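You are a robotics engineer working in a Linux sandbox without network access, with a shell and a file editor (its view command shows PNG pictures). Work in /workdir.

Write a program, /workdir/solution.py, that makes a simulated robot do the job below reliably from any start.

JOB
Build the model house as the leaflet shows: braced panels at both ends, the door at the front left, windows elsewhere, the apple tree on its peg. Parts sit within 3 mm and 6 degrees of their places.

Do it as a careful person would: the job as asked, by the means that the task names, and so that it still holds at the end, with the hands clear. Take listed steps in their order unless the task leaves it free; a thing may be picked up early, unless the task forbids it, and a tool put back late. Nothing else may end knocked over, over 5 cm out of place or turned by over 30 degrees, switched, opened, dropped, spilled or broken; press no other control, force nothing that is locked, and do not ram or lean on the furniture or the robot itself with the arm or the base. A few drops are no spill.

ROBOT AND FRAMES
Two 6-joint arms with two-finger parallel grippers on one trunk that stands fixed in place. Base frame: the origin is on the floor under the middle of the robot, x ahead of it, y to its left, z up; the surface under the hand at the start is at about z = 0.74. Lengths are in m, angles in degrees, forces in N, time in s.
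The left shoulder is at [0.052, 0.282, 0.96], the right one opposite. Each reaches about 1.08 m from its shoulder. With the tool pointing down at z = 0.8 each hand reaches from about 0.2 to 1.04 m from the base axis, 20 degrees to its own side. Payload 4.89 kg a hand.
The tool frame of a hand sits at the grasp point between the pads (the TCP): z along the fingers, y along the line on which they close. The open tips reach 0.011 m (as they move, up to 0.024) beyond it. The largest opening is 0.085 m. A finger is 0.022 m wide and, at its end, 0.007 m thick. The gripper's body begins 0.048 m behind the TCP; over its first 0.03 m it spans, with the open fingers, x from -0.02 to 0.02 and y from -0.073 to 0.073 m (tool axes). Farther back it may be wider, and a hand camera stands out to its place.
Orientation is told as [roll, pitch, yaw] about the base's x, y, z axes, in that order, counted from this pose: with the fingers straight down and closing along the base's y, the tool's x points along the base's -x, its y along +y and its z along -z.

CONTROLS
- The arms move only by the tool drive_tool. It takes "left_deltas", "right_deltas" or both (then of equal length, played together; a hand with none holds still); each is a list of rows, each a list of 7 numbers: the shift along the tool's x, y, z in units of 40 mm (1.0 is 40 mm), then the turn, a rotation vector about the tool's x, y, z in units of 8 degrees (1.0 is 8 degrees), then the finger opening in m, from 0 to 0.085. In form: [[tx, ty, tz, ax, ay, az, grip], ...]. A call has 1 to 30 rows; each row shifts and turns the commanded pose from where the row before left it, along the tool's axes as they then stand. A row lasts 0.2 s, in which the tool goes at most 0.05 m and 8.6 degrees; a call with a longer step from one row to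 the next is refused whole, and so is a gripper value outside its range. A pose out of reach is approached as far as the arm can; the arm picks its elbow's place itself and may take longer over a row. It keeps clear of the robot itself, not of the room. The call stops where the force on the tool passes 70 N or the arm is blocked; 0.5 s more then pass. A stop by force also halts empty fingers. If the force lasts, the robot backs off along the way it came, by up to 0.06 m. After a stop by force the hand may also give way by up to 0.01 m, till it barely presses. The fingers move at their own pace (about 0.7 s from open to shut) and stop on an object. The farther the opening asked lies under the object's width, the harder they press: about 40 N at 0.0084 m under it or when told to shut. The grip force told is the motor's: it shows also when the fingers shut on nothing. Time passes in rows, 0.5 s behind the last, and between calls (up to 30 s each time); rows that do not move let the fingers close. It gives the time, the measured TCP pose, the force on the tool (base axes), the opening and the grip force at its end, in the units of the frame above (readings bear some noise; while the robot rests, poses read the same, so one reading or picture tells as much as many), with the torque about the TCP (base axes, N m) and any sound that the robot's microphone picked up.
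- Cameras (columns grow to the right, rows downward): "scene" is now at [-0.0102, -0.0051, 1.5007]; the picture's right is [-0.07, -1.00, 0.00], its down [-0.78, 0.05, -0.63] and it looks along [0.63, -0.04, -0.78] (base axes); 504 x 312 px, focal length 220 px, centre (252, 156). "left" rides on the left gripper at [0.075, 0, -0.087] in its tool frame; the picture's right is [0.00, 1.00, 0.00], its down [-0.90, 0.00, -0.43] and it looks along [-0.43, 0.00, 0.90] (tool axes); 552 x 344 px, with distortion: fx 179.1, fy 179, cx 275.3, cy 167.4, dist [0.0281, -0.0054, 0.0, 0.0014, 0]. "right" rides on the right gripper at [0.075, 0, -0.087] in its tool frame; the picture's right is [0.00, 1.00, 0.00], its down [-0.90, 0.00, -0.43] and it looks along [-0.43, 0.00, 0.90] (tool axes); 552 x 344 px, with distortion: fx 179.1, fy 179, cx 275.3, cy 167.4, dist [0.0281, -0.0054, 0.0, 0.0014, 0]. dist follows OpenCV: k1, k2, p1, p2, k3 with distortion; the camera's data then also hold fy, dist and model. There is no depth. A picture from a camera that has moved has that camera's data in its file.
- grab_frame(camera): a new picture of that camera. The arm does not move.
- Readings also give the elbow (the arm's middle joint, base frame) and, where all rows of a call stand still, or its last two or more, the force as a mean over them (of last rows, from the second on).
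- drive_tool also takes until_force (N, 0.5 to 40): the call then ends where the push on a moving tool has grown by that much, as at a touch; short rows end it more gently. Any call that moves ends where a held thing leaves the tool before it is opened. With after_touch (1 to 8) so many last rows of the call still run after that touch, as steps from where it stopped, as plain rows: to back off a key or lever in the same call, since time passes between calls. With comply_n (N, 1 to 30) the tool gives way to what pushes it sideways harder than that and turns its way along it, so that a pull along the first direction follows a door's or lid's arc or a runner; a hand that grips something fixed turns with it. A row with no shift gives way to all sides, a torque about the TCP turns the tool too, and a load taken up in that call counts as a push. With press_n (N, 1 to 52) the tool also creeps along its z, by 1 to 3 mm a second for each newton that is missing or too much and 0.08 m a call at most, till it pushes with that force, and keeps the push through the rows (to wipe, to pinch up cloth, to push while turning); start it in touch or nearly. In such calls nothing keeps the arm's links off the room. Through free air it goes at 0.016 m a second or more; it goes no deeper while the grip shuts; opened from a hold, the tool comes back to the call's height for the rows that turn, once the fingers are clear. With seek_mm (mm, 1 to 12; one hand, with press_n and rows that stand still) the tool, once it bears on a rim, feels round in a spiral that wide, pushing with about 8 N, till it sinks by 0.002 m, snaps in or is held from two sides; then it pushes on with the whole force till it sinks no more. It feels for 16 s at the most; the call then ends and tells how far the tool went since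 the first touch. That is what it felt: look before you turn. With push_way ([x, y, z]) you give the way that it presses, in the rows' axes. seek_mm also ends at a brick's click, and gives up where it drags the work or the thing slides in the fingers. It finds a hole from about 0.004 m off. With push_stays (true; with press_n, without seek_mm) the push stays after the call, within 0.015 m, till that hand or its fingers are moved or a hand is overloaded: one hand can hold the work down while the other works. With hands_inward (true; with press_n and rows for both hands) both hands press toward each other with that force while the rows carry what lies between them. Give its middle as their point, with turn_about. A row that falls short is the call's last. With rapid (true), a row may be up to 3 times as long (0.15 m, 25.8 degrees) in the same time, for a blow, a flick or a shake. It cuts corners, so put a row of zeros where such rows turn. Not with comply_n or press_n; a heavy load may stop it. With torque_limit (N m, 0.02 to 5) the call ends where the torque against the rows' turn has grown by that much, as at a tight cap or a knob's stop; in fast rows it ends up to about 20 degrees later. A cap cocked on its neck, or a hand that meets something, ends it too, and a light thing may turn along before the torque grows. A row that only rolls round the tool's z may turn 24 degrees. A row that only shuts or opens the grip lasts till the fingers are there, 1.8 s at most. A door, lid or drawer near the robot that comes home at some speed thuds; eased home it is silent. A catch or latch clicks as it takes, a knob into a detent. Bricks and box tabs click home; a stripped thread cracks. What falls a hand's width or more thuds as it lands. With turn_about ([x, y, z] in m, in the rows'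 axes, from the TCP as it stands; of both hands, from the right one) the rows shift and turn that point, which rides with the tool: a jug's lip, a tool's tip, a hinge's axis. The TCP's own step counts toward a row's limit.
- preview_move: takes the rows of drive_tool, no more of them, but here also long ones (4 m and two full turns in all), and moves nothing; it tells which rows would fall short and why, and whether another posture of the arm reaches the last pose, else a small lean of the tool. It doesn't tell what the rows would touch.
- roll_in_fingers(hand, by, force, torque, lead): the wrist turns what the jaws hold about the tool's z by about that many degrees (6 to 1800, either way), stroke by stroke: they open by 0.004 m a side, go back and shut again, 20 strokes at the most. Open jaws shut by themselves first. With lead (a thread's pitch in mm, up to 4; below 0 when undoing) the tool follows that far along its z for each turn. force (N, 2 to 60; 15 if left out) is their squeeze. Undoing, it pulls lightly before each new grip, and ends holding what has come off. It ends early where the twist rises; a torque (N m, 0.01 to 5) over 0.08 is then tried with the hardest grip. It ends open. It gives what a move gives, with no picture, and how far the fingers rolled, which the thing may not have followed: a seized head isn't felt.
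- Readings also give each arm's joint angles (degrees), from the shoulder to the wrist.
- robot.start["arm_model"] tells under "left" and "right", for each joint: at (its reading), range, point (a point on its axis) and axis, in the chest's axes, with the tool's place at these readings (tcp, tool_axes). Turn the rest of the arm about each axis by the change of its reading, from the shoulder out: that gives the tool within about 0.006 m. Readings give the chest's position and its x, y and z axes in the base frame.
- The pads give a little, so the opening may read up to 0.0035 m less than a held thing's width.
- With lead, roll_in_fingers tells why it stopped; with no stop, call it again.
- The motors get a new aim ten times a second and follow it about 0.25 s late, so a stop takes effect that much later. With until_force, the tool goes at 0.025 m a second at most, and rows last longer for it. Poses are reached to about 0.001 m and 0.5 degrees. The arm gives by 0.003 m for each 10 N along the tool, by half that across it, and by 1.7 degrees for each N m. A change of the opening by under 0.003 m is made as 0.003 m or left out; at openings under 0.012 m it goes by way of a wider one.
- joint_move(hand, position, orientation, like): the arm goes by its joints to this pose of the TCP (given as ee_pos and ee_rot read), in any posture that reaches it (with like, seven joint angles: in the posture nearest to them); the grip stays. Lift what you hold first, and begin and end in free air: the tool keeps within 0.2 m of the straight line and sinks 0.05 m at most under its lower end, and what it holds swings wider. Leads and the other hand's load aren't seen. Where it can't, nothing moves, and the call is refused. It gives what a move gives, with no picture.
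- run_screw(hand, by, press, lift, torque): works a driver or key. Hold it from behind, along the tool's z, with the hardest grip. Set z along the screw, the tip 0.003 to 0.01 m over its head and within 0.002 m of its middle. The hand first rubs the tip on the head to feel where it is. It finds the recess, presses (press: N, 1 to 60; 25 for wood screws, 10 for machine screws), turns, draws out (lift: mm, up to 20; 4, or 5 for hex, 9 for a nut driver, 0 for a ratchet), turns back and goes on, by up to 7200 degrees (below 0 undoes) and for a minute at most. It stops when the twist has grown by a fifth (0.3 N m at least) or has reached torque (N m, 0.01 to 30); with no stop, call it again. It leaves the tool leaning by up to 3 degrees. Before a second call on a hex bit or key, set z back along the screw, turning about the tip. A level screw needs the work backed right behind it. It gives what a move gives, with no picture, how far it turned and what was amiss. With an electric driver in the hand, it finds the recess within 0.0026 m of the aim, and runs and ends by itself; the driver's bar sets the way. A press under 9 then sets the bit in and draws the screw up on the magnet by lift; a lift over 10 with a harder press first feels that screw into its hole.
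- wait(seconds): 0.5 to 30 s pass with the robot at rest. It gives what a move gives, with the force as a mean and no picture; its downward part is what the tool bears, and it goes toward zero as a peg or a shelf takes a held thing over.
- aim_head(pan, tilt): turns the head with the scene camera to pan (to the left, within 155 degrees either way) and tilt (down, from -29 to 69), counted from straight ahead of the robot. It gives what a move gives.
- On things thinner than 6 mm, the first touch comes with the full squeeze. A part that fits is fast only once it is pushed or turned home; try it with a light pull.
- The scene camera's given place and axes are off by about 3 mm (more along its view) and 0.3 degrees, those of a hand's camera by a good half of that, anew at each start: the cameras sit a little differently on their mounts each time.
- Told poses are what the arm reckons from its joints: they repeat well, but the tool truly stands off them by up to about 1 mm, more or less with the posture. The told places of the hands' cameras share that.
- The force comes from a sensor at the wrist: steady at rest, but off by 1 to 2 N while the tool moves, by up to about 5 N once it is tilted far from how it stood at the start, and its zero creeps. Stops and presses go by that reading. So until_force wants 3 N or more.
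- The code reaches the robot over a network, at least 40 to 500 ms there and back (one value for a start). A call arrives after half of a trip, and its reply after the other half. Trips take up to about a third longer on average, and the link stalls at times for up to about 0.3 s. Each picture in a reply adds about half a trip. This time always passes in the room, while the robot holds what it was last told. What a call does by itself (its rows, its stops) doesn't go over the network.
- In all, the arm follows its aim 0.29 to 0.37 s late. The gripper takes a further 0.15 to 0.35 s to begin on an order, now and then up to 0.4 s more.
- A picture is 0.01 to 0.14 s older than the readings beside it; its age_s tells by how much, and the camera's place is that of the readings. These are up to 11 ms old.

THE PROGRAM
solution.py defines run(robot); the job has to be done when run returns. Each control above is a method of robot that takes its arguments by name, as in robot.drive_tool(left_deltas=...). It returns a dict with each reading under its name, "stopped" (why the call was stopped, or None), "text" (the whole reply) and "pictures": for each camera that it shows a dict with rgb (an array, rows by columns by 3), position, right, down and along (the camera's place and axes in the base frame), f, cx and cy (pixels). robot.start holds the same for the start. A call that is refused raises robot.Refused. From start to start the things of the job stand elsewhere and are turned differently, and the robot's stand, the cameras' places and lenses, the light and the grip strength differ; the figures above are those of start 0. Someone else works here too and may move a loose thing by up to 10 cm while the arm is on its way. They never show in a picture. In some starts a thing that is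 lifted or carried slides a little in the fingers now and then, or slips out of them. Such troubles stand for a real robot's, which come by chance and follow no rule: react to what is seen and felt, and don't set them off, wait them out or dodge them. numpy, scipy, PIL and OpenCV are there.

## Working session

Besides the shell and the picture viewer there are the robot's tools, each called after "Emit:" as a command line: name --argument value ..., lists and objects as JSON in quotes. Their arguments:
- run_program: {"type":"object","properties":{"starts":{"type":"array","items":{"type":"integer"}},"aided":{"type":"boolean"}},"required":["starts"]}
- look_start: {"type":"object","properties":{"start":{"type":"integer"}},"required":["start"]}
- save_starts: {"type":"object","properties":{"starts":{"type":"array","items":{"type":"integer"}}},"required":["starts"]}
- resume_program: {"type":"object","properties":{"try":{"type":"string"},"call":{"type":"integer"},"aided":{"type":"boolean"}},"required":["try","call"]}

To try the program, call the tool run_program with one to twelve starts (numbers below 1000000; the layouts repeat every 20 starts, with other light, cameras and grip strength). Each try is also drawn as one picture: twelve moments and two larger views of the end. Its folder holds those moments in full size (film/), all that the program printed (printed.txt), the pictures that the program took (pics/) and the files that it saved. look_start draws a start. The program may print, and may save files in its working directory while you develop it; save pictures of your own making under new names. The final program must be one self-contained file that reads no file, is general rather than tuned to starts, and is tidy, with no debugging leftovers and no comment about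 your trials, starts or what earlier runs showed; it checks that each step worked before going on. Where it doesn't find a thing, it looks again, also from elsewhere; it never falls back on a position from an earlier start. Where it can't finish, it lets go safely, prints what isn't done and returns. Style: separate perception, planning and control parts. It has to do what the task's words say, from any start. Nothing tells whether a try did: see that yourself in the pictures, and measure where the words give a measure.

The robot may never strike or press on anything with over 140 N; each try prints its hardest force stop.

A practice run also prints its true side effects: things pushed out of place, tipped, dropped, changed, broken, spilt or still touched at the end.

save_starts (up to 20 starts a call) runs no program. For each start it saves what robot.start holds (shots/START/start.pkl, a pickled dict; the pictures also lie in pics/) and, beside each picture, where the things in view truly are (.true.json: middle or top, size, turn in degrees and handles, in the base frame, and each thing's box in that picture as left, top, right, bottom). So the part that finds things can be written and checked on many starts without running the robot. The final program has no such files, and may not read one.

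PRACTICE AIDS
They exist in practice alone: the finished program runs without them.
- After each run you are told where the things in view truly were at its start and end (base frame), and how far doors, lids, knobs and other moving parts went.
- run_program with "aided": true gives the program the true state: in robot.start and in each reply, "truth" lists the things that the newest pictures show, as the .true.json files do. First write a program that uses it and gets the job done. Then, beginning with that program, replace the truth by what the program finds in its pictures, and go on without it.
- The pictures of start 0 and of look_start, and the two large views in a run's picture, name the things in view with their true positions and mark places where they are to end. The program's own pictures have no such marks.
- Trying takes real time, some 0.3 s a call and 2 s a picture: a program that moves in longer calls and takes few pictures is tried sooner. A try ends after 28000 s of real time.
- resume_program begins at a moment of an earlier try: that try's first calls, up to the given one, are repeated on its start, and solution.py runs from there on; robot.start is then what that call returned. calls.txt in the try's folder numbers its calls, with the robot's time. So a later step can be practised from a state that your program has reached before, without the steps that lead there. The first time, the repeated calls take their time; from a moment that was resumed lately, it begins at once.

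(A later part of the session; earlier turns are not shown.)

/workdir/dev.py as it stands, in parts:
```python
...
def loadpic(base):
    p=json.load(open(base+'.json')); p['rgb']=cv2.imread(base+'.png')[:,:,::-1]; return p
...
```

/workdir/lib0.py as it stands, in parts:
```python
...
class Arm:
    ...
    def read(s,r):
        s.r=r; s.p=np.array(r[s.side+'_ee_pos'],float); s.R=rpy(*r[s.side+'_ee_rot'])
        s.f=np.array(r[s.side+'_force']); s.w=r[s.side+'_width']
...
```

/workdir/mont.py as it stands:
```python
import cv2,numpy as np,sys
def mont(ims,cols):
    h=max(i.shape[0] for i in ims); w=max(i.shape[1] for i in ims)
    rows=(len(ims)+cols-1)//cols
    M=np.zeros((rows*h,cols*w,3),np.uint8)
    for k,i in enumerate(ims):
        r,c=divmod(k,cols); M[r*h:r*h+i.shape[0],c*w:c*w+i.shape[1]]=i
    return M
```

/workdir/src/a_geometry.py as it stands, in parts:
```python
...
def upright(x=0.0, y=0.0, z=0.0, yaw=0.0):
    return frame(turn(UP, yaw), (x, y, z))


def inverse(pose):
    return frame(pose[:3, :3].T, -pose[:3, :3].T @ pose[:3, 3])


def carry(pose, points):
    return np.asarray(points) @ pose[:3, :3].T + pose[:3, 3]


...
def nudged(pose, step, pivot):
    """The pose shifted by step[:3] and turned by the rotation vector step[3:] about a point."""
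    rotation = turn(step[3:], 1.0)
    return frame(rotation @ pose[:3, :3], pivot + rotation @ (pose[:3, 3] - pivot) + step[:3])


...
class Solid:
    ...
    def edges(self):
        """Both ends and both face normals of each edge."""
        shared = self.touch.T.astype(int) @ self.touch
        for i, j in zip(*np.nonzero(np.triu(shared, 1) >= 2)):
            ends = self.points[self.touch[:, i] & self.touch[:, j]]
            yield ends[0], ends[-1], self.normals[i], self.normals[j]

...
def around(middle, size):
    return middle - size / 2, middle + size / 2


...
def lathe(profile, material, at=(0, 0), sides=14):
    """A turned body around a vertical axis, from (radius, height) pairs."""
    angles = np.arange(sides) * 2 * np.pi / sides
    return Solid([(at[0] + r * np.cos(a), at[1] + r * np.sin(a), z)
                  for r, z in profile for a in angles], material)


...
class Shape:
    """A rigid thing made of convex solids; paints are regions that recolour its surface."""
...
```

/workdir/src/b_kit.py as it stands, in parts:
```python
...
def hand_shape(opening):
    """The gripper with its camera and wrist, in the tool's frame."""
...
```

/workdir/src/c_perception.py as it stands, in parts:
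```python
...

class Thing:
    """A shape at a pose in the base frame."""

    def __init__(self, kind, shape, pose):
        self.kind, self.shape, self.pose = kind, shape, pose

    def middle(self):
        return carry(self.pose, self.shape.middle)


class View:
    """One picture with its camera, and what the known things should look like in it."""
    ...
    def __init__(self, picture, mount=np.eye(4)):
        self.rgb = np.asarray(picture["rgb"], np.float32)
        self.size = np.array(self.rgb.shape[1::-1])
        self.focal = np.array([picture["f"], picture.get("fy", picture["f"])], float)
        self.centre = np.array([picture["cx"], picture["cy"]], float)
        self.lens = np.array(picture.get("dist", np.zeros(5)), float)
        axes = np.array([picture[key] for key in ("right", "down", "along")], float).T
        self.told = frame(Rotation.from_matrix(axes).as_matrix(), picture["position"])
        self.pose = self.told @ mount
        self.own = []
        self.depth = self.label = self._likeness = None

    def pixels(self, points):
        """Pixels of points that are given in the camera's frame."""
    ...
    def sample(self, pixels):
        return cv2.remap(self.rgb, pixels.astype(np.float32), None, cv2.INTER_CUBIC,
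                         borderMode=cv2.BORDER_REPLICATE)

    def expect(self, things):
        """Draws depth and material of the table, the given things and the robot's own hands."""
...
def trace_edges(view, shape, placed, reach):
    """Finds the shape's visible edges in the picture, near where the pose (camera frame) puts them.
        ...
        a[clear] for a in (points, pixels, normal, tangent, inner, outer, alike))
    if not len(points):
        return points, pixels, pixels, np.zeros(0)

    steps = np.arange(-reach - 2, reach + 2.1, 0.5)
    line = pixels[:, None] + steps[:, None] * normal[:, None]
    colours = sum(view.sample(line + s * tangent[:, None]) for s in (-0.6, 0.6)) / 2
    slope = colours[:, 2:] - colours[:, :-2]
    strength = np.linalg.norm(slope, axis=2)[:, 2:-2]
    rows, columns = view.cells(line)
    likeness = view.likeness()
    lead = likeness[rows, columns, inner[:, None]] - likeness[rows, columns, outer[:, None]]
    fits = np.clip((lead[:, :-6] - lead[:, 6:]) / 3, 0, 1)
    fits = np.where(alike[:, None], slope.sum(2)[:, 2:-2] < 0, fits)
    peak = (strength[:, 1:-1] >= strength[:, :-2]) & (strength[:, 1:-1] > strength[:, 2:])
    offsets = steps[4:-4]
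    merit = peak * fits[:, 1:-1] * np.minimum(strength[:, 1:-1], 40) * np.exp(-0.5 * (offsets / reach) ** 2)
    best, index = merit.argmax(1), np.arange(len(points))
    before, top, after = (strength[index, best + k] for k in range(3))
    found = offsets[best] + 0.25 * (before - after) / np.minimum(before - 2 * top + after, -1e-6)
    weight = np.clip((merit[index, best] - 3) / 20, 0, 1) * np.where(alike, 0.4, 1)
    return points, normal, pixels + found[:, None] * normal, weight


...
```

View /workdir/v/a.png

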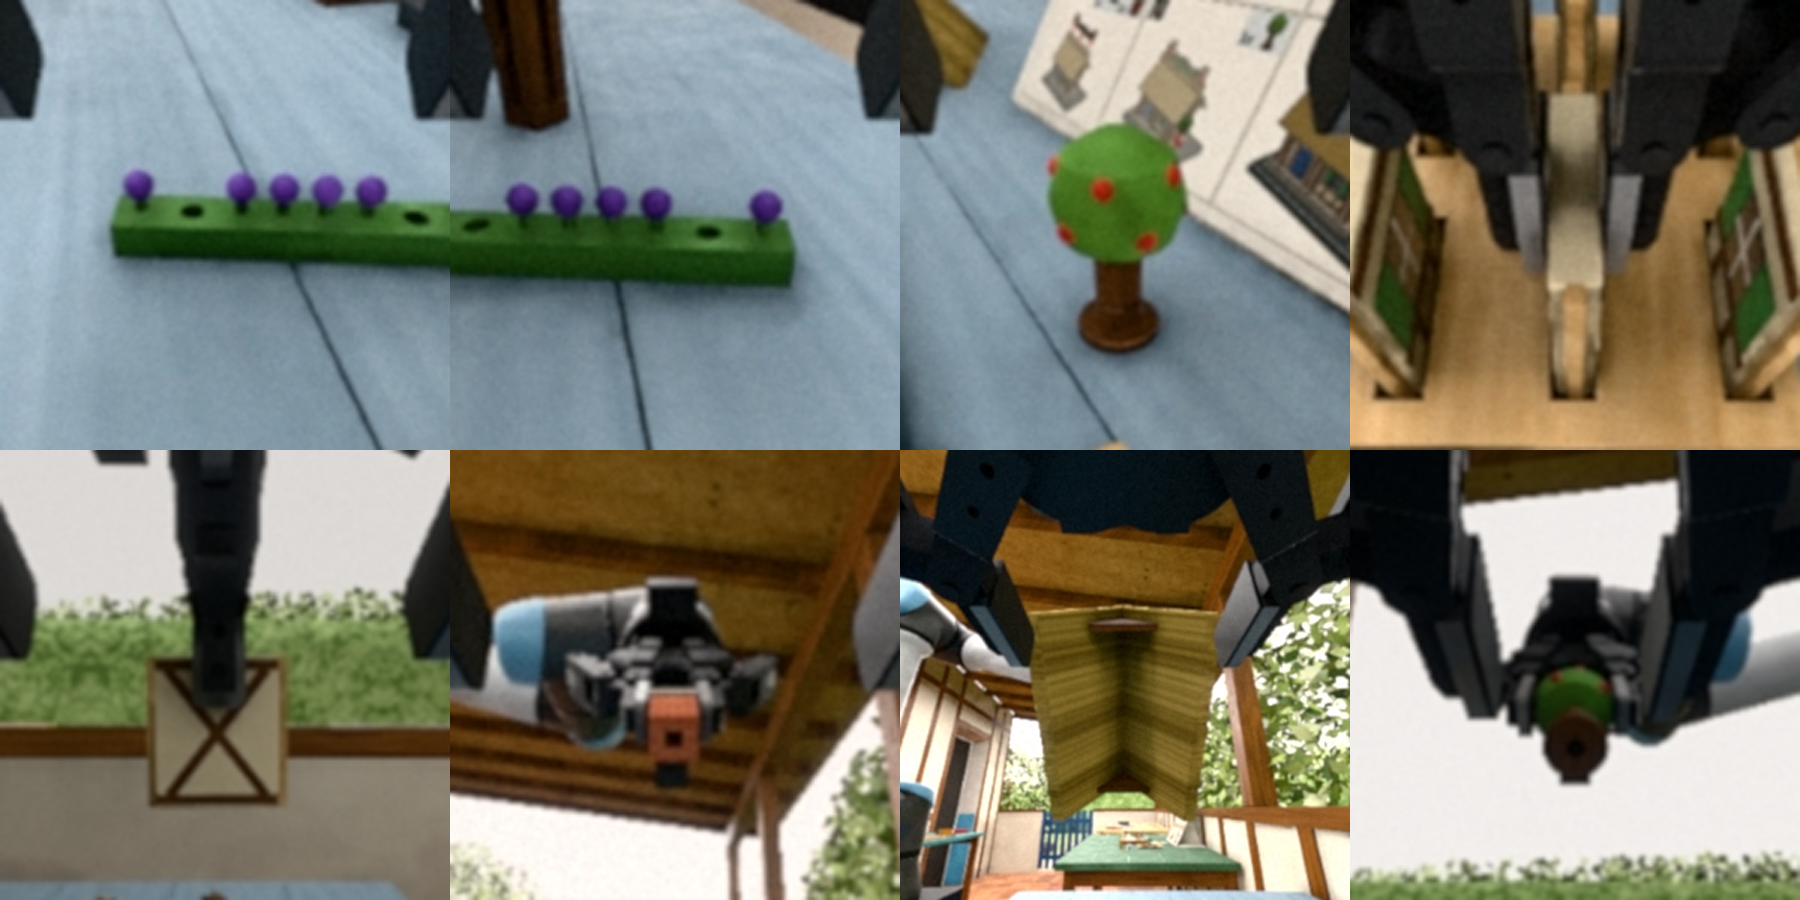

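```bash
cd /workdir; cat >> dev.py <<'E'
def V(path,mount=np.eye(4),w=None):
    p=loadpic('/workdir/runs/'+path); v=View(p,mount); v.w=p.get('w',0.085) if w is None else w
    v.own=[Thing('hand',hand_shape(min(v.w,0.085)),v.told@inverse(CAMT))]; return v
from scipy.optimize import least_squares
def dimfit(make,dims,views,place,spread,free=None,reaches=(4,3,2,1.5),sig=3.0,quiet=False,extra=None):
    """make(**dims)->Shape ; samples are tied to solid vertices so that they follow the dims"""
    dims=dict(dims); free=list(dims) if free is None else free; spread=np.array(spread,float); x=np.zeros(len(spread))
    d0=np.array([dims[k] for k in free],float)
    for reach in reaches:
        S=make(**dims); tr=[trace_edges(v,S,p,reach) for v,p in zip(views,place(x*spread))]
        P=np.vstack([t[0] for t in tr])
        E=[(a,b) for s in S.solids for a,b,_,_ in s.edges()]; A=np.array([e[0] for e in E]); Bq=np.array([e[1] for e in E])
        D=Bq-A; tt=np.clip(np.einsum('nek,ek->ne',P[:,None]-A,D)/(D*D).sum(1),0,1); dist=np.linalg.norm(P[:,None]-A-tt[...,None]*D,axis=2); ei=dist.argmin(1); tt=tt[np.arange(len(P)),ei][:,None]
        sid=np.array([i for i,s in enumerate(S.solids) for _ in s.edges()])
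        G=[]
        for k in free:
            S2=make(**{**dims,k:dims[k]+0.01})
            def mv(Q): return np.array([S2.solids[i].points[np.linalg.norm(S2.solids[i].points-q,axis=1).argmin()]-q for i,q in zip(sid,Q)])/0.01
            G.append(mv(A)[ei]*(1-tt)+mv(Bq)[ei]*tt)
        G=np.array(G).reshape(len(free),len(P),3); w=np.concatenate([t[3] for t in tr]); cuts=np.cumsum([len(t[0]) for t in tr])[:-1]
        cur=np.array([dims[k] for k in free],float)
        def res(y):
            Q=np.split(P+np.tensordot(y[len(x):],G,1),cuts)
            return np.concatenate([np.sum(t[1]*(v.pixels(carry(p,q))-t[2]),1) for v,p,t,q in zip(views,place(y[:len(x)]*spread),tr,Q)])
        y=np.r_[x,np.zeros(len(free))]; r=res(y); J=np.array([(res(y+0.01*e)-r)/0.01 for e in np.eye(len(y))]).T; st=np.zeros(len(y))
        pr=np.r_[np.ones(len(x)),np.full(len(free),1/sig**2)]
        for sc in (0.8,0.6,0.4,0.3,0.25,0.25):
            ww=w/(1+((r+J@st)/(sc*reach))**2)**2/0.25; H=J.T@(ww[:,None]*J)+np.diag(pr); st=-np.linalg.solve(H,J.T@(ww*r)+pr*np.r_[x,cur-d0])
        x=x+st[:len(x)]
        for k,s in zip(free,st[len(x):]): dims[k]+=s
    rr=r+J@st; sd=np.sqrt(np.diag(np.linalg.inv(H)))[len(x):]
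    if not quiet: print('match %.2f n %d mad %.3f'%(((w>0)&(abs(rr)<0.7)).mean(),len(rr),np.median(abs(rr[w>0]))*1.48),' '.join(f'{k}={dims[k]:.2f}±{s:.2f}' for k,s in zip(free,sd)))
    return x*spread,dims
E
cat > cal1.py <<'E'
from dev import *
def make(st,pt,px,py,gx,gy,h,x0,x1,sy,tx,ty,tr,tz):
    z=(st,pt)
    pl=[box(2*px,y,z,STONE) for y in ((-py,-gy-h),2*gy-2*h,(gy+h,py))]
    pl+=[box(x,around(y,2*h),z,STONE) for y in (-gy,gy) for x in ((-px,-gx-h),(h-gx,-h),(h,gx-h),(gx+h,px))]
    return Shape([box((x0,x1),2*sy,(0,st),SLATE),lathe([(tr,st),(tr,tz-3),(tr*.55,tz)],WOOD,(tx,ty))]+pl)
D=dict(st=16,pt=28,px=98,py=59.5,gx=77.5,gy=38.5,h=11.5,x0=-115,x1=150,sy=80,tx=130,ty=-53,tr=4,tz=30)
M={}
for side in ['right','left']:
    vs=[V(f'007_start0/cal{side}{k}') for k in range(10)]
    if side=='right': vs+=[V(f'004_start0/base{k}') for k in range(4)]
    for v in vs: v.expect([])
    P0=upright(0.615,0.0155,0.74,-90); n=len(vs)
    def place(x):
        m=nudged(np.eye(4),x[:6],np.zeros(3)); P=nudged(P0,np.r_[x[6:9],0,0,x[9]],P0[:3,3])
        return [np.diag([1+x[10],1+x[10],1,1])@inverse(nudged(v.told,x[11+6*i:17+6*i],v.told[:3,3])@m)@P for i,v in enumerate(vs)]
    for fs in (1e-6,0.01):
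        x,D=dimfit(make,D,vs,place,[.003]*3+[.3]*3+[.002,.002,.0007,1,fs]+([.0002]*3+[.03]*3)*n,free=[k for k in D if k!='sy'],reaches=(6,5,4,3,2,1.5,1.5))
        print(side,x[:11]*np.r_[[1000]*3,1,1,1,[1000]*3,1,100])
        if fs<1e-4:
            M[side]=nudged(np.eye(4),x[:6],np.zeros(3)); print((x[11:].reshape(-1,6)*[1000,1000,1000,1,1,1]).T)
pickle.dump(M,open('mount0.pkl','wb'))
E
python3 cal1.py
```

```text
match 0.98 n 12187 mad 0.178 st=14.15±0.19 pt=27.56±0.18 px=96.34±0.03 py=58.38±0.02 gx=76.09±0.04 gy=38.12±0.03 h=10.98±0.02 x0=-114.80±0.03 x1=150.15±0.04 tx=128.10±0.11 ty=-52.28±0.07 tr=3.53±0.06 tz=27.98±0.25
right [ 0.35 -0.66 -2.92 -0.09  0.06 -0.04  1.31 -0.34  2.59 -0.    0.  ]
[[-0.03 -0.11 -0.03 -0.03 -0.3  -0.02 -0.19  0.19  0.17 -0.18  0.29 -0.01  0.32 -0.08]
 [ 0.05  0.08  0.07 -0.03 -0.02  0.14 -0.   -0.15  0.29 -0.03 -0.11 -0.05  0.07 -0.31]
 [ 0.06 -0.1   0.07 -0.07  0.23 -0.15 -0.24 -0.01 -0.27 -0.22  0.3  -0.18 -0.02  0.38]
 [ 0.03  0.    0.02  0.02  0.04  0.03  0.01 -0.02  0.01 -0.01 -0.01  0.    0.02  0.03]
 [ 0.04  0.03  0.01  0.03  0.05  0.    0.04  0.02  0.01  0.04  0.01  0.03 -0.01  0.03]
 [ 0.01  0.   -0.   -0.   -0.    0.03 -0.02  0.01 -0.01  0.02 -0.01  0.   -0.01  0.01]]
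match 0.98 n 12187 mad 0.177 st=14.09±0.19 pt=27.52±0.18 px=96.33±0.03 py=58.37±0.02 gx=76.08±0.04 gy=38.12±0.03 h=10.98±0.02 x0=-114.79±0.03 x1=150.13±0.04 tx=128.10±0.11 ty=-52.30±0.07 tr=3.51±0.06 tz=27.93±0.25
right [ 0.35 -0.79 -3.39 -0.11  0.06 -0.03  1.31 -0.35  2.54 -0.01  0.27]
match 0.98 n 8592 mad 0.145 st=13.93±0.24 pt=27.47±0.23 px=96.29±0.04 py=58.33±0.03 gx=76.03±0.04 gy=38.03±0.03 h=10.94±0.02 x0=-114.83±0.04 x1=150.12±0.05 tx=127.87±0.12 ty=-52.18±0.08 tr=3.51±0.08 tz=28.22±0.32
left [-0.11 -1.24 -0.67 -0.05  0.01 -0.    0.01 -0.34 -0.02 -0.05  0.  ]
[[-0.05  0.19 -0.14  0.07 -0.14  0.08 -0.13  0.01  0.06  0.03]
 [ 0.15 -0.16 -0.12 -0.1   0.05  0.01  0.12 -0.09  0.09  0.06]
 [ 0.2  -0.06  0.02  0.13  0.31 -0.11  0.05 -0.06 -0.27 -0.21]
 [ 0.03 -0.   -0.01  0.01  0.03  0.01  0.02  0.01  0.    0.01]
 [ 0.03 -0.    0.02  0.01  0.02 -0.01  0.03  0.    0.    0.01]
 [-0.   -0.    0.01  0.    0.    0.01 -0.    0.02 -0.04  0.01]]
match 0.98 n 8591 mad 0.143 st=13.85±0.24 pt=27.41±0.23 px=96.29±0.04 py=58.32±0.03 gx=76.02±0.04 gy=38.03±0.03 h=10.94±0.02 x0=-114.81±0.04 x1=150.11±0.05 tx=127.85±0.12 ty=-52.19±0.08 tr=3.53±0.08 tz=28.14±0.31
left [-0.1  -1.43 -1.31 -0.1   0.01 -0.    0.03 -0.34 -0.05 -0.05  0.35]
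```

```bash
cd /workdir; python3 - <<'E'
s=open('src/c_perception.py').read()
s=s.replace('''        self.size = np.array(self.rgb.shape[1::-1])''','''        self.light = (self.rgb / 255) ** np.float32(GAMMA)
        self.size = np.array(self.rgb.shape[1::-1])''')
s=s.replace("cv2.remap(self.rgb, pixels","cv2.remap(self.light, pixels")
s=s.replace('''    strength = np.linalg.norm(slope, axis=2)[:, 2:-2]
''','''    strength = np.linalg.norm(slope, axis=2)[:, 2:-2]
    contrast = 116 * strength / (np.abs(colours.mean(2))[:, 3:-3] + 0.01) ** (1 - 1 / GAMMA)
''')
s=s.replace("np.minimum(strength[:, 1:-1], 40)","np.minimum(contrast[:, 1:-1], 40)")
s=s.replace("class Thing:","GAMMA = 2.2\n\n\nclass Thing:")
open('src/c_perception.py','w').write(s)
s=open('cal1.py').read()
s=s.replace("from dev import *","import dev,sys\nfrom dev import *\ndev.GAMMA=float(sys.argv[1])").replace("(1e-6,0.01)","(1e-6,)").replace("; print((x[11:].reshape(-1,6)*[1000,1000,1000,1,1,1]).T)","").replace("if side=='right': vs+=","if 0: vs+=")
open('cal1.py','w').write(s)
E
for g in 1.6 2.8 2.2; do echo $g; python3 cal1.py $g; done; python3 -c "
from mont import *
ims=[]
for s in range(6):
  for c in ('left','right'):
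    i=cv2.imread(f'shots/{s}/pics/000_{c}.png')[185:275,160:230]
    i=(255*(i/255.)**0.6).astype(np.uint8)
    ims.append(cv2.resize(i,None,fx=4,fy=4,interpolation=cv2.INTER_CUBIC))
cv2.imwrite(f'v/a.png',mont(ims,6))
"
```

```text
1.6
match 0.98 n 8652 mad 0.160 st=14.70±0.27 pt=27.82±0.27 px=96.00±0.04 py=58.05±0.03 gx=76.01±0.04 gy=38.08±0.03 h=11.33±0.02 x0=-114.75±0.04 x1=150.04±0.05 tx=127.99±0.13 ty=-52.32±0.09 tr=3.30±0.08 tz=28.30±0.34
right [ 0.61 -1.5  -0.65 -0.06  0.01 -0.05  1.36 -0.38  0.01 -0.    0.  ]
match 0.98 n 8642 mad 0.126 st=14.74±0.25 pt=28.00±0.24 px=95.97±0.04 py=58.02±0.03 gx=75.98±0.04 gy=37.99±0.03 h=11.35±0.02 x0=-114.80±0.04 x1=150.02±0.05 tx=127.77±0.14 ty=-52.17±0.09 tr=3.33±0.09 tz=28.60±0.32
left [-0.08 -0.87 -1.05 -0.03  0.01  0.   -0.01 -0.34 -0.04 -0.05  0.  ]
2.8
match 0.97 n 8790 mad 0.166 st=16.16±0.28 pt=28.86±0.27 px=95.54±0.04 py=57.55±0.03 gx=75.91±0.04 gy=38.01±0.03 h=11.72±0.02 x0=-114.67±0.04 x1=149.85±0.05 tx=127.71±0.14 ty=-52.28±0.09 tr=2.97±0.09 tz=29.31±0.34
right [ 0.62 -0.95 -1.26 -0.03  0.   -0.05  1.33 -0.41 -0.03 -0.    0.  ]
match 0.98 n 8773 mad 0.135 st=15.98±0.25 pt=28.83±0.24 px=95.52±0.04 py=57.58±0.03 gx=75.86±0.04 gy=37.92±0.03 h=11.71±0.02 x0=-114.72±0.04 x1=149.81±0.05 tx=127.65±0.15 ty=-52.14±0.10 tr=3.07±0.10 tz=29.18±0.32
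left [-0.08 -0.43 -1.48 -0.01  0.    0.   -0.02 -0.37 -0.08 -0.05  0.  ]
2.2
match 0.97 n 8767 mad 0.159 st=15.55±0.28 pt=28.45±0.27 px=95.74±0.04 py=57.76±0.03 gx=75.95±0.04 gy=38.05±0.03 h=11.57±0.02 x0=-114.70±0.04 x1=149.94±0.05 tx=127.89±0.14 ty=-52.33±0.09 tr=3.10±0.09 tz=28.87±0.34
right [ 0.62 -1.18 -1.05 -0.05  0.01 -0.05  1.35 -0.4  -0.02 -0.    0.  ]
match 0.98 n 8761 mad 0.125 st=15.38±0.25 pt=28.41±0.24 px=95.73±0.04 py=57.77±0.03 gx=75.92±0.04 gy=37.96±0.03 h=11.57±0.02 x0=-114.76±0.04 x1=149.91±0.05 tx=127.67±0.14 ty=-52.16±0.09 tr=3.18±0.09 tz=28.91±0.32
left [-0.07 -0.64 -1.27 -0.01  0.    0.   -0.02 -0.36 -0.06 -0.05  0.  ]
```

View /workdir/v/a.png

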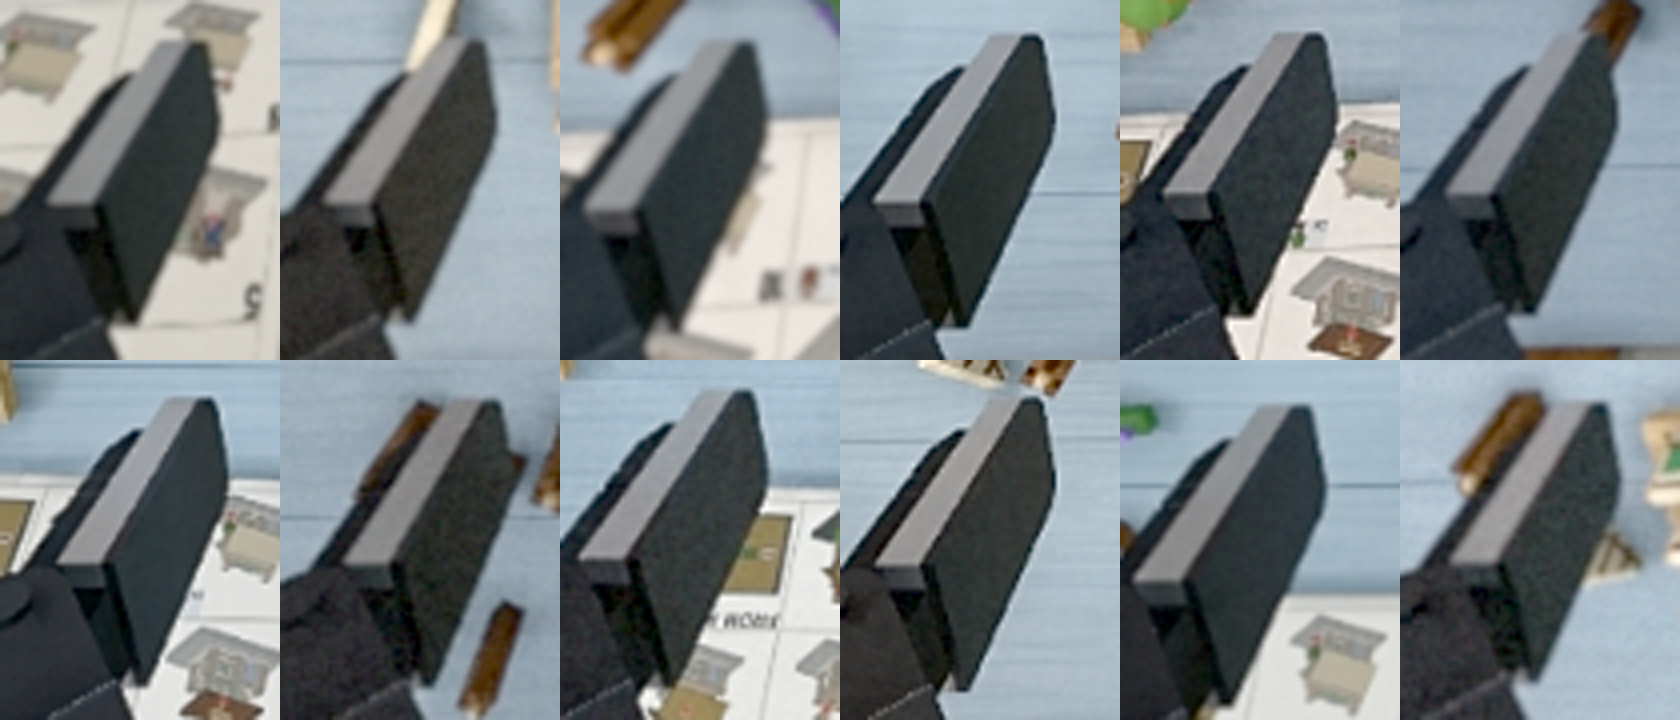

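```bash
cd /workdir; ls; wc -l src/* dev.py cal1.py; cat src/a_geometry.py
```

```text
anal1.py
cal0.py
cal1.py
dev.py
geo.py
lib0.py
meas.py
mont.py
mount0.pkl
pics
runs
shots
solution.py
src
start0
up.py
v
  239 src/a_geometry.py
   17 src/b2_colours.py
   87 src/b_kit.py
  252 src/c_perception.py
   55 dev.py
   24 cal1.py
  674 total
"""Builds the model house of the leaflet with a two-armed robot.

The file has five parts: geometry, the kit (shapes and places of the parts),
perception, planning, and control with the job itself.
Lengths are in metres and angles in degrees; shapes are drawn in millimetres.
"""
import itertools

import cv2
import numpy as np
from scipy.spatial import ConvexHull
from scipy.spatial.transform import Rotation

# =============================================================================
# Geometry
# =============================================================================

MM = 0.001
UP = np.array([0.0, 0.0, 1.0])


def unit(v):
    return v / np.maximum(np.linalg.norm(v, axis=-1, keepdims=True), 1e-12)


def wrap(angle, period=360.0):
    return (angle + period / 2) % period - period / 2


def frame(rotation=np.eye(3), position=(0, 0, 0)):
    pose = np.eye(4)
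    pose[:3, :3] = rotation
    pose[:3, 3] = position
    return pose


def turn(axis, angle):
    """Rotation matrix of so many degrees about a unit axis."""
    return cv2.Rodrigues(np.radians(angle) * np.asarray(axis, float))[0]


def upright(x=0.0, y=0.0, z=0.0, yaw=0.0):
    return frame(turn(UP, yaw), (x, y, z))


def inverse(pose):
    return frame(pose[:3, :3].T, -pose[:3, :3].T @ pose[:3, 3])


def carry(pose, points):
    return np.asarray(points) @ pose[:3, :3].T + pose[:3, 3]


def shifted(pose, offset):
    return frame(pose[:3, :3], pose[:3, 3] + offset)


def raised(pose, height):
    return shifted(pose, UP * height)


def nudged(pose, step, pivot):
    """The pose shifted by step[:3] and turned by the rotation vector step[3:] about a point."""
    rotation = turn(step[3:], 1.0)
    return frame(rotation @ pose[:3, :3], pivot + rotation @ (pose[:3, 3] - pivot) + step[:3])


def turn_vector(rotation):
    return np.degrees(Rotation.from_matrix(rotation).as_rotvec())


def turn_between(a, b):
    """Angle from one pose's orientation to another's."""
    cosine = (np.sum(a[:3, :3] * b[:3, :3]) - 1) / 2
    return np.degrees(np.arccos(np.clip(cosine, -1, 1)))


def swing(a, b):
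    """The shortest rotation that brings direction a onto direction b."""
    axis = np.cross(a, b)
    if np.linalg.norm(axis) < 1e-9:
        axis = np.cross(a, np.eye(3)[np.argmin(np.abs(a))])
    return turn(unit(axis), np.degrees(np.arccos(np.clip(a @ b, -1, 1))))


def blend(a, b, share):
    rotation = turn(turn_vector(b[:3, :3] @ a[:3, :3].T), share)
    return frame(rotation @ a[:3, :3], a[:3, 3] + share * (b[:3, 3] - a[:3, 3]))


def yaw_of(pose):
    return np.degrees(np.arctan2(pose[1, 0] - pose[0, 1], pose[0, 0] + pose[1, 1]))


def tilt_of(pose):
    return np.degrees(np.arccos(np.clip(pose[2, 2], -1, 1)))


class Solid:
    """A convex body of one material: the hull of some points, given in millimetres."""

    def __init__(self, points, material):
        points = np.asarray(points, float) * MM
        hull = ConvexHull(points)
        planes = []
        for plane in hull.equations:
            if not any(np.abs(plane - other).max() < 1e-6 for other in planes):
                planes.append(plane)
        planes = np.array(planes)
        self.points = points[hull.vertices]
        self.normals, self.offsets = planes[:, :3], -planes[:, 3]
        self.material = material
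        self.touch = np.abs(self.points @ self.normals.T - self.offsets) < 1e-7

    def gap(self, points):
        """Distance of points from the body, never overrated; negative inside."""
        return (points @ self.normals.T - self.offsets).max(-1)

    def hit(self, origin, rays, shrink=0.0):
        """Where rays from one origin enter the body, in ray lengths; inf where they miss."""
        room = (self.offsets - shrink - self.normals @ origin).astype(rays.dtype)
        slope = np.tensordot(self.normals.astype(rays.dtype), rays, (1, -1))
        room = room.reshape((-1,) + (1,) * (slope.ndim - 1))
        with np.errstate(divide="ignore", invalid="ignore"):
            way = room / slope
        enter = np.where(slope < 0, way, -np.inf).max(0)
        leave = np.where(slope >= 0, way, np.inf).min(0)
        return np.where((enter < leave) & (enter > 0), enter, np.inf)

    def edges(self):
        """Both ends and both face normals of each edge."""
        shared = self.touch.T.astype(int) @ self.touch
        for i, j in zip(*np.nonzero(np.triu(shared, 1) >= 2)):
            ends = self.points[self.touch[:, i] & self.touch[:, j]]
            yield ends[0], ends[-1], self.normals[i], self.normals[j]

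    def skin(self, spacing):
        """Points spread over the faces, with their normals and the area each stands for."""
        points, normals, areas = [], [], []
        for normal, on_face in zip(self.normals, self.touch.T):
            corners = self.points[on_face]
            u = unit(min(corners[1:] - corners[0], key=np.linalg.norm))
            axes = np.array([u, np.cross(normal, u)])
            flat = (corners - corners[0]) @ axes.T
            low, high = flat.min(0), flat.max(0)
            counts = np.maximum(1, np.round((high - low) / spacing)).astype(int)
            lines = [a + (np.arange(n) + 0.5) / n * (b - a) for a, b, n in zip(low, high, counts)]
            grid = corners[0] + np.array(list(itertools.product(*lines))) @ axes
            grid = grid[self.gap(grid) < 1e-7]
            grid = grid if len(grid) else corners.mean(0, keepdims=True)
            points.append(grid)
            normals.append(np.tile(normal, (len(grid), 1)))
            areas.append(np.full(len(grid), ConvexHull(flat).volume / len(grid)))
        return np.vstack(points), np.vstack(normals), np.concatenate(areas)


def box(x, y, z, material):
    """A box; each extent is a (low, high) pair, or a size that is centred on zero."""
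    spans = [s if np.ndim(s) else (-s / 2, s / 2) for s in (x, y, z)]
    return Solid(list(itertools.product(*spans)), material)


def around(middle, size):
    return middle - size / 2, middle + size / 2


def prism(x, outline, material):
    """An outline in y and z, drawn out along x."""
    return Solid([(u, v, w) for u in x for v, w in outline], material)


def lathe(profile, material, at=(0, 0), sides=14):
    """A turned body around a vertical axis, from (radius, height) pairs."""
    angles = np.arange(sides) * 2 * np.pi / sides
    return Solid([(at[0] + r * np.cos(a), at[1] + r * np.sin(a), z)
                  for r, z in profile for a in angles], material)


def ball(middle, radius, material, rings=6, sides=12):
    angles = (np.arange(rings) + 0.5) * np.pi / rings
    profile = [(radius * np.sin(a), middle[2] + radius * np.cos(a)) for a in angles]
    return lathe(profile, material, middle[:2], sides)


class Shape:
    """A rigid thing made of convex solids; paints are regions that recolour its surface."""

    def __init__(self, solids, paints=(), spacing=0.004):
        self.solids, self.paints, self.spacing = list(solids), list(paints), spacing
        self.corners = np.vstack([s.points for s in self.solids])
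        self.low, self.high = self.corners.min(0), self.corners.max(0)
        self.middle = (self.low + self.high) / 2
        self.radius = np.linalg.norm(self.corners - self.middle, axis=1).max()
        self._outline = self._skin = None

    def gap(self, points):
        return np.min([s.gap(points) for s in self.solids], axis=0)

    def painted(self, points, materials):
        for paint in self.paints:
            materials = np.where(paint.gap(points) < 0, paint.material, materials)
        return materials

    def hit(self, origin, rays, shrink=0.0):
        """Way to the first hit of each ray, and the material there."""
        ways = np.array([s.hit(origin, rays, shrink) for s in self.solids])
        way = ways.min(0)
        materials = np.array([s.material for s in self.solids])[ways.argmin(0)]
        points = origin + rays * np.where(np.isfinite(way), way, 0)[..., None]
        return way, self.painted(points, materials)

    def outline(self):
        """Points on the outer edges: places, directions and the normals of both faces."""
        if self._outline is None:
            rows = []
            for solid in self.solids:
                for a, b, one, two in solid.edges():
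                    length = np.linalg.norm(b - a)
                    count = max(1, int(round(length / (0.5 * self.spacing))))
                    shares = (np.arange(count) + 0.5) / count
                    rows += [(a + s * (b - a), (b - a) / length, one, two) for s in shares]
            points, along, one, two = np.array(rows).transpose(1, 0, 2)
            cosine = np.sum(one * two, 1, keepdims=True)
            probes = (one + two, unit(two - cosine * one) - 0.2 * one,
                      unit(one - cosine * two) - 0.2 * two)
            free = np.all([self.gap(points + 0.2 * MM * p) > 0 for p in probes], axis=0)
            self._outline = points[free], along[free], one[free], two[free]
        return self._outline

    def skin(self):
        """Points on the outer faces: places, normals, areas and materials."""
        if self._skin is None:
            skins = [s.skin(self.spacing) for s in self.solids]
            points, normals, areas = (np.concatenate(column) for column in zip(*skins))
            materials = np.concatenate([np.full(len(k[0]), s.material) for s, k in zip(self.solids, skins)])
            materials = self.painted(points, materials)
            free = self.gap(points + 0.2 * MM * normals) > 0
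            self._skin = points[free], normals[free], areas[free], materials[free]
        return self._skin
```

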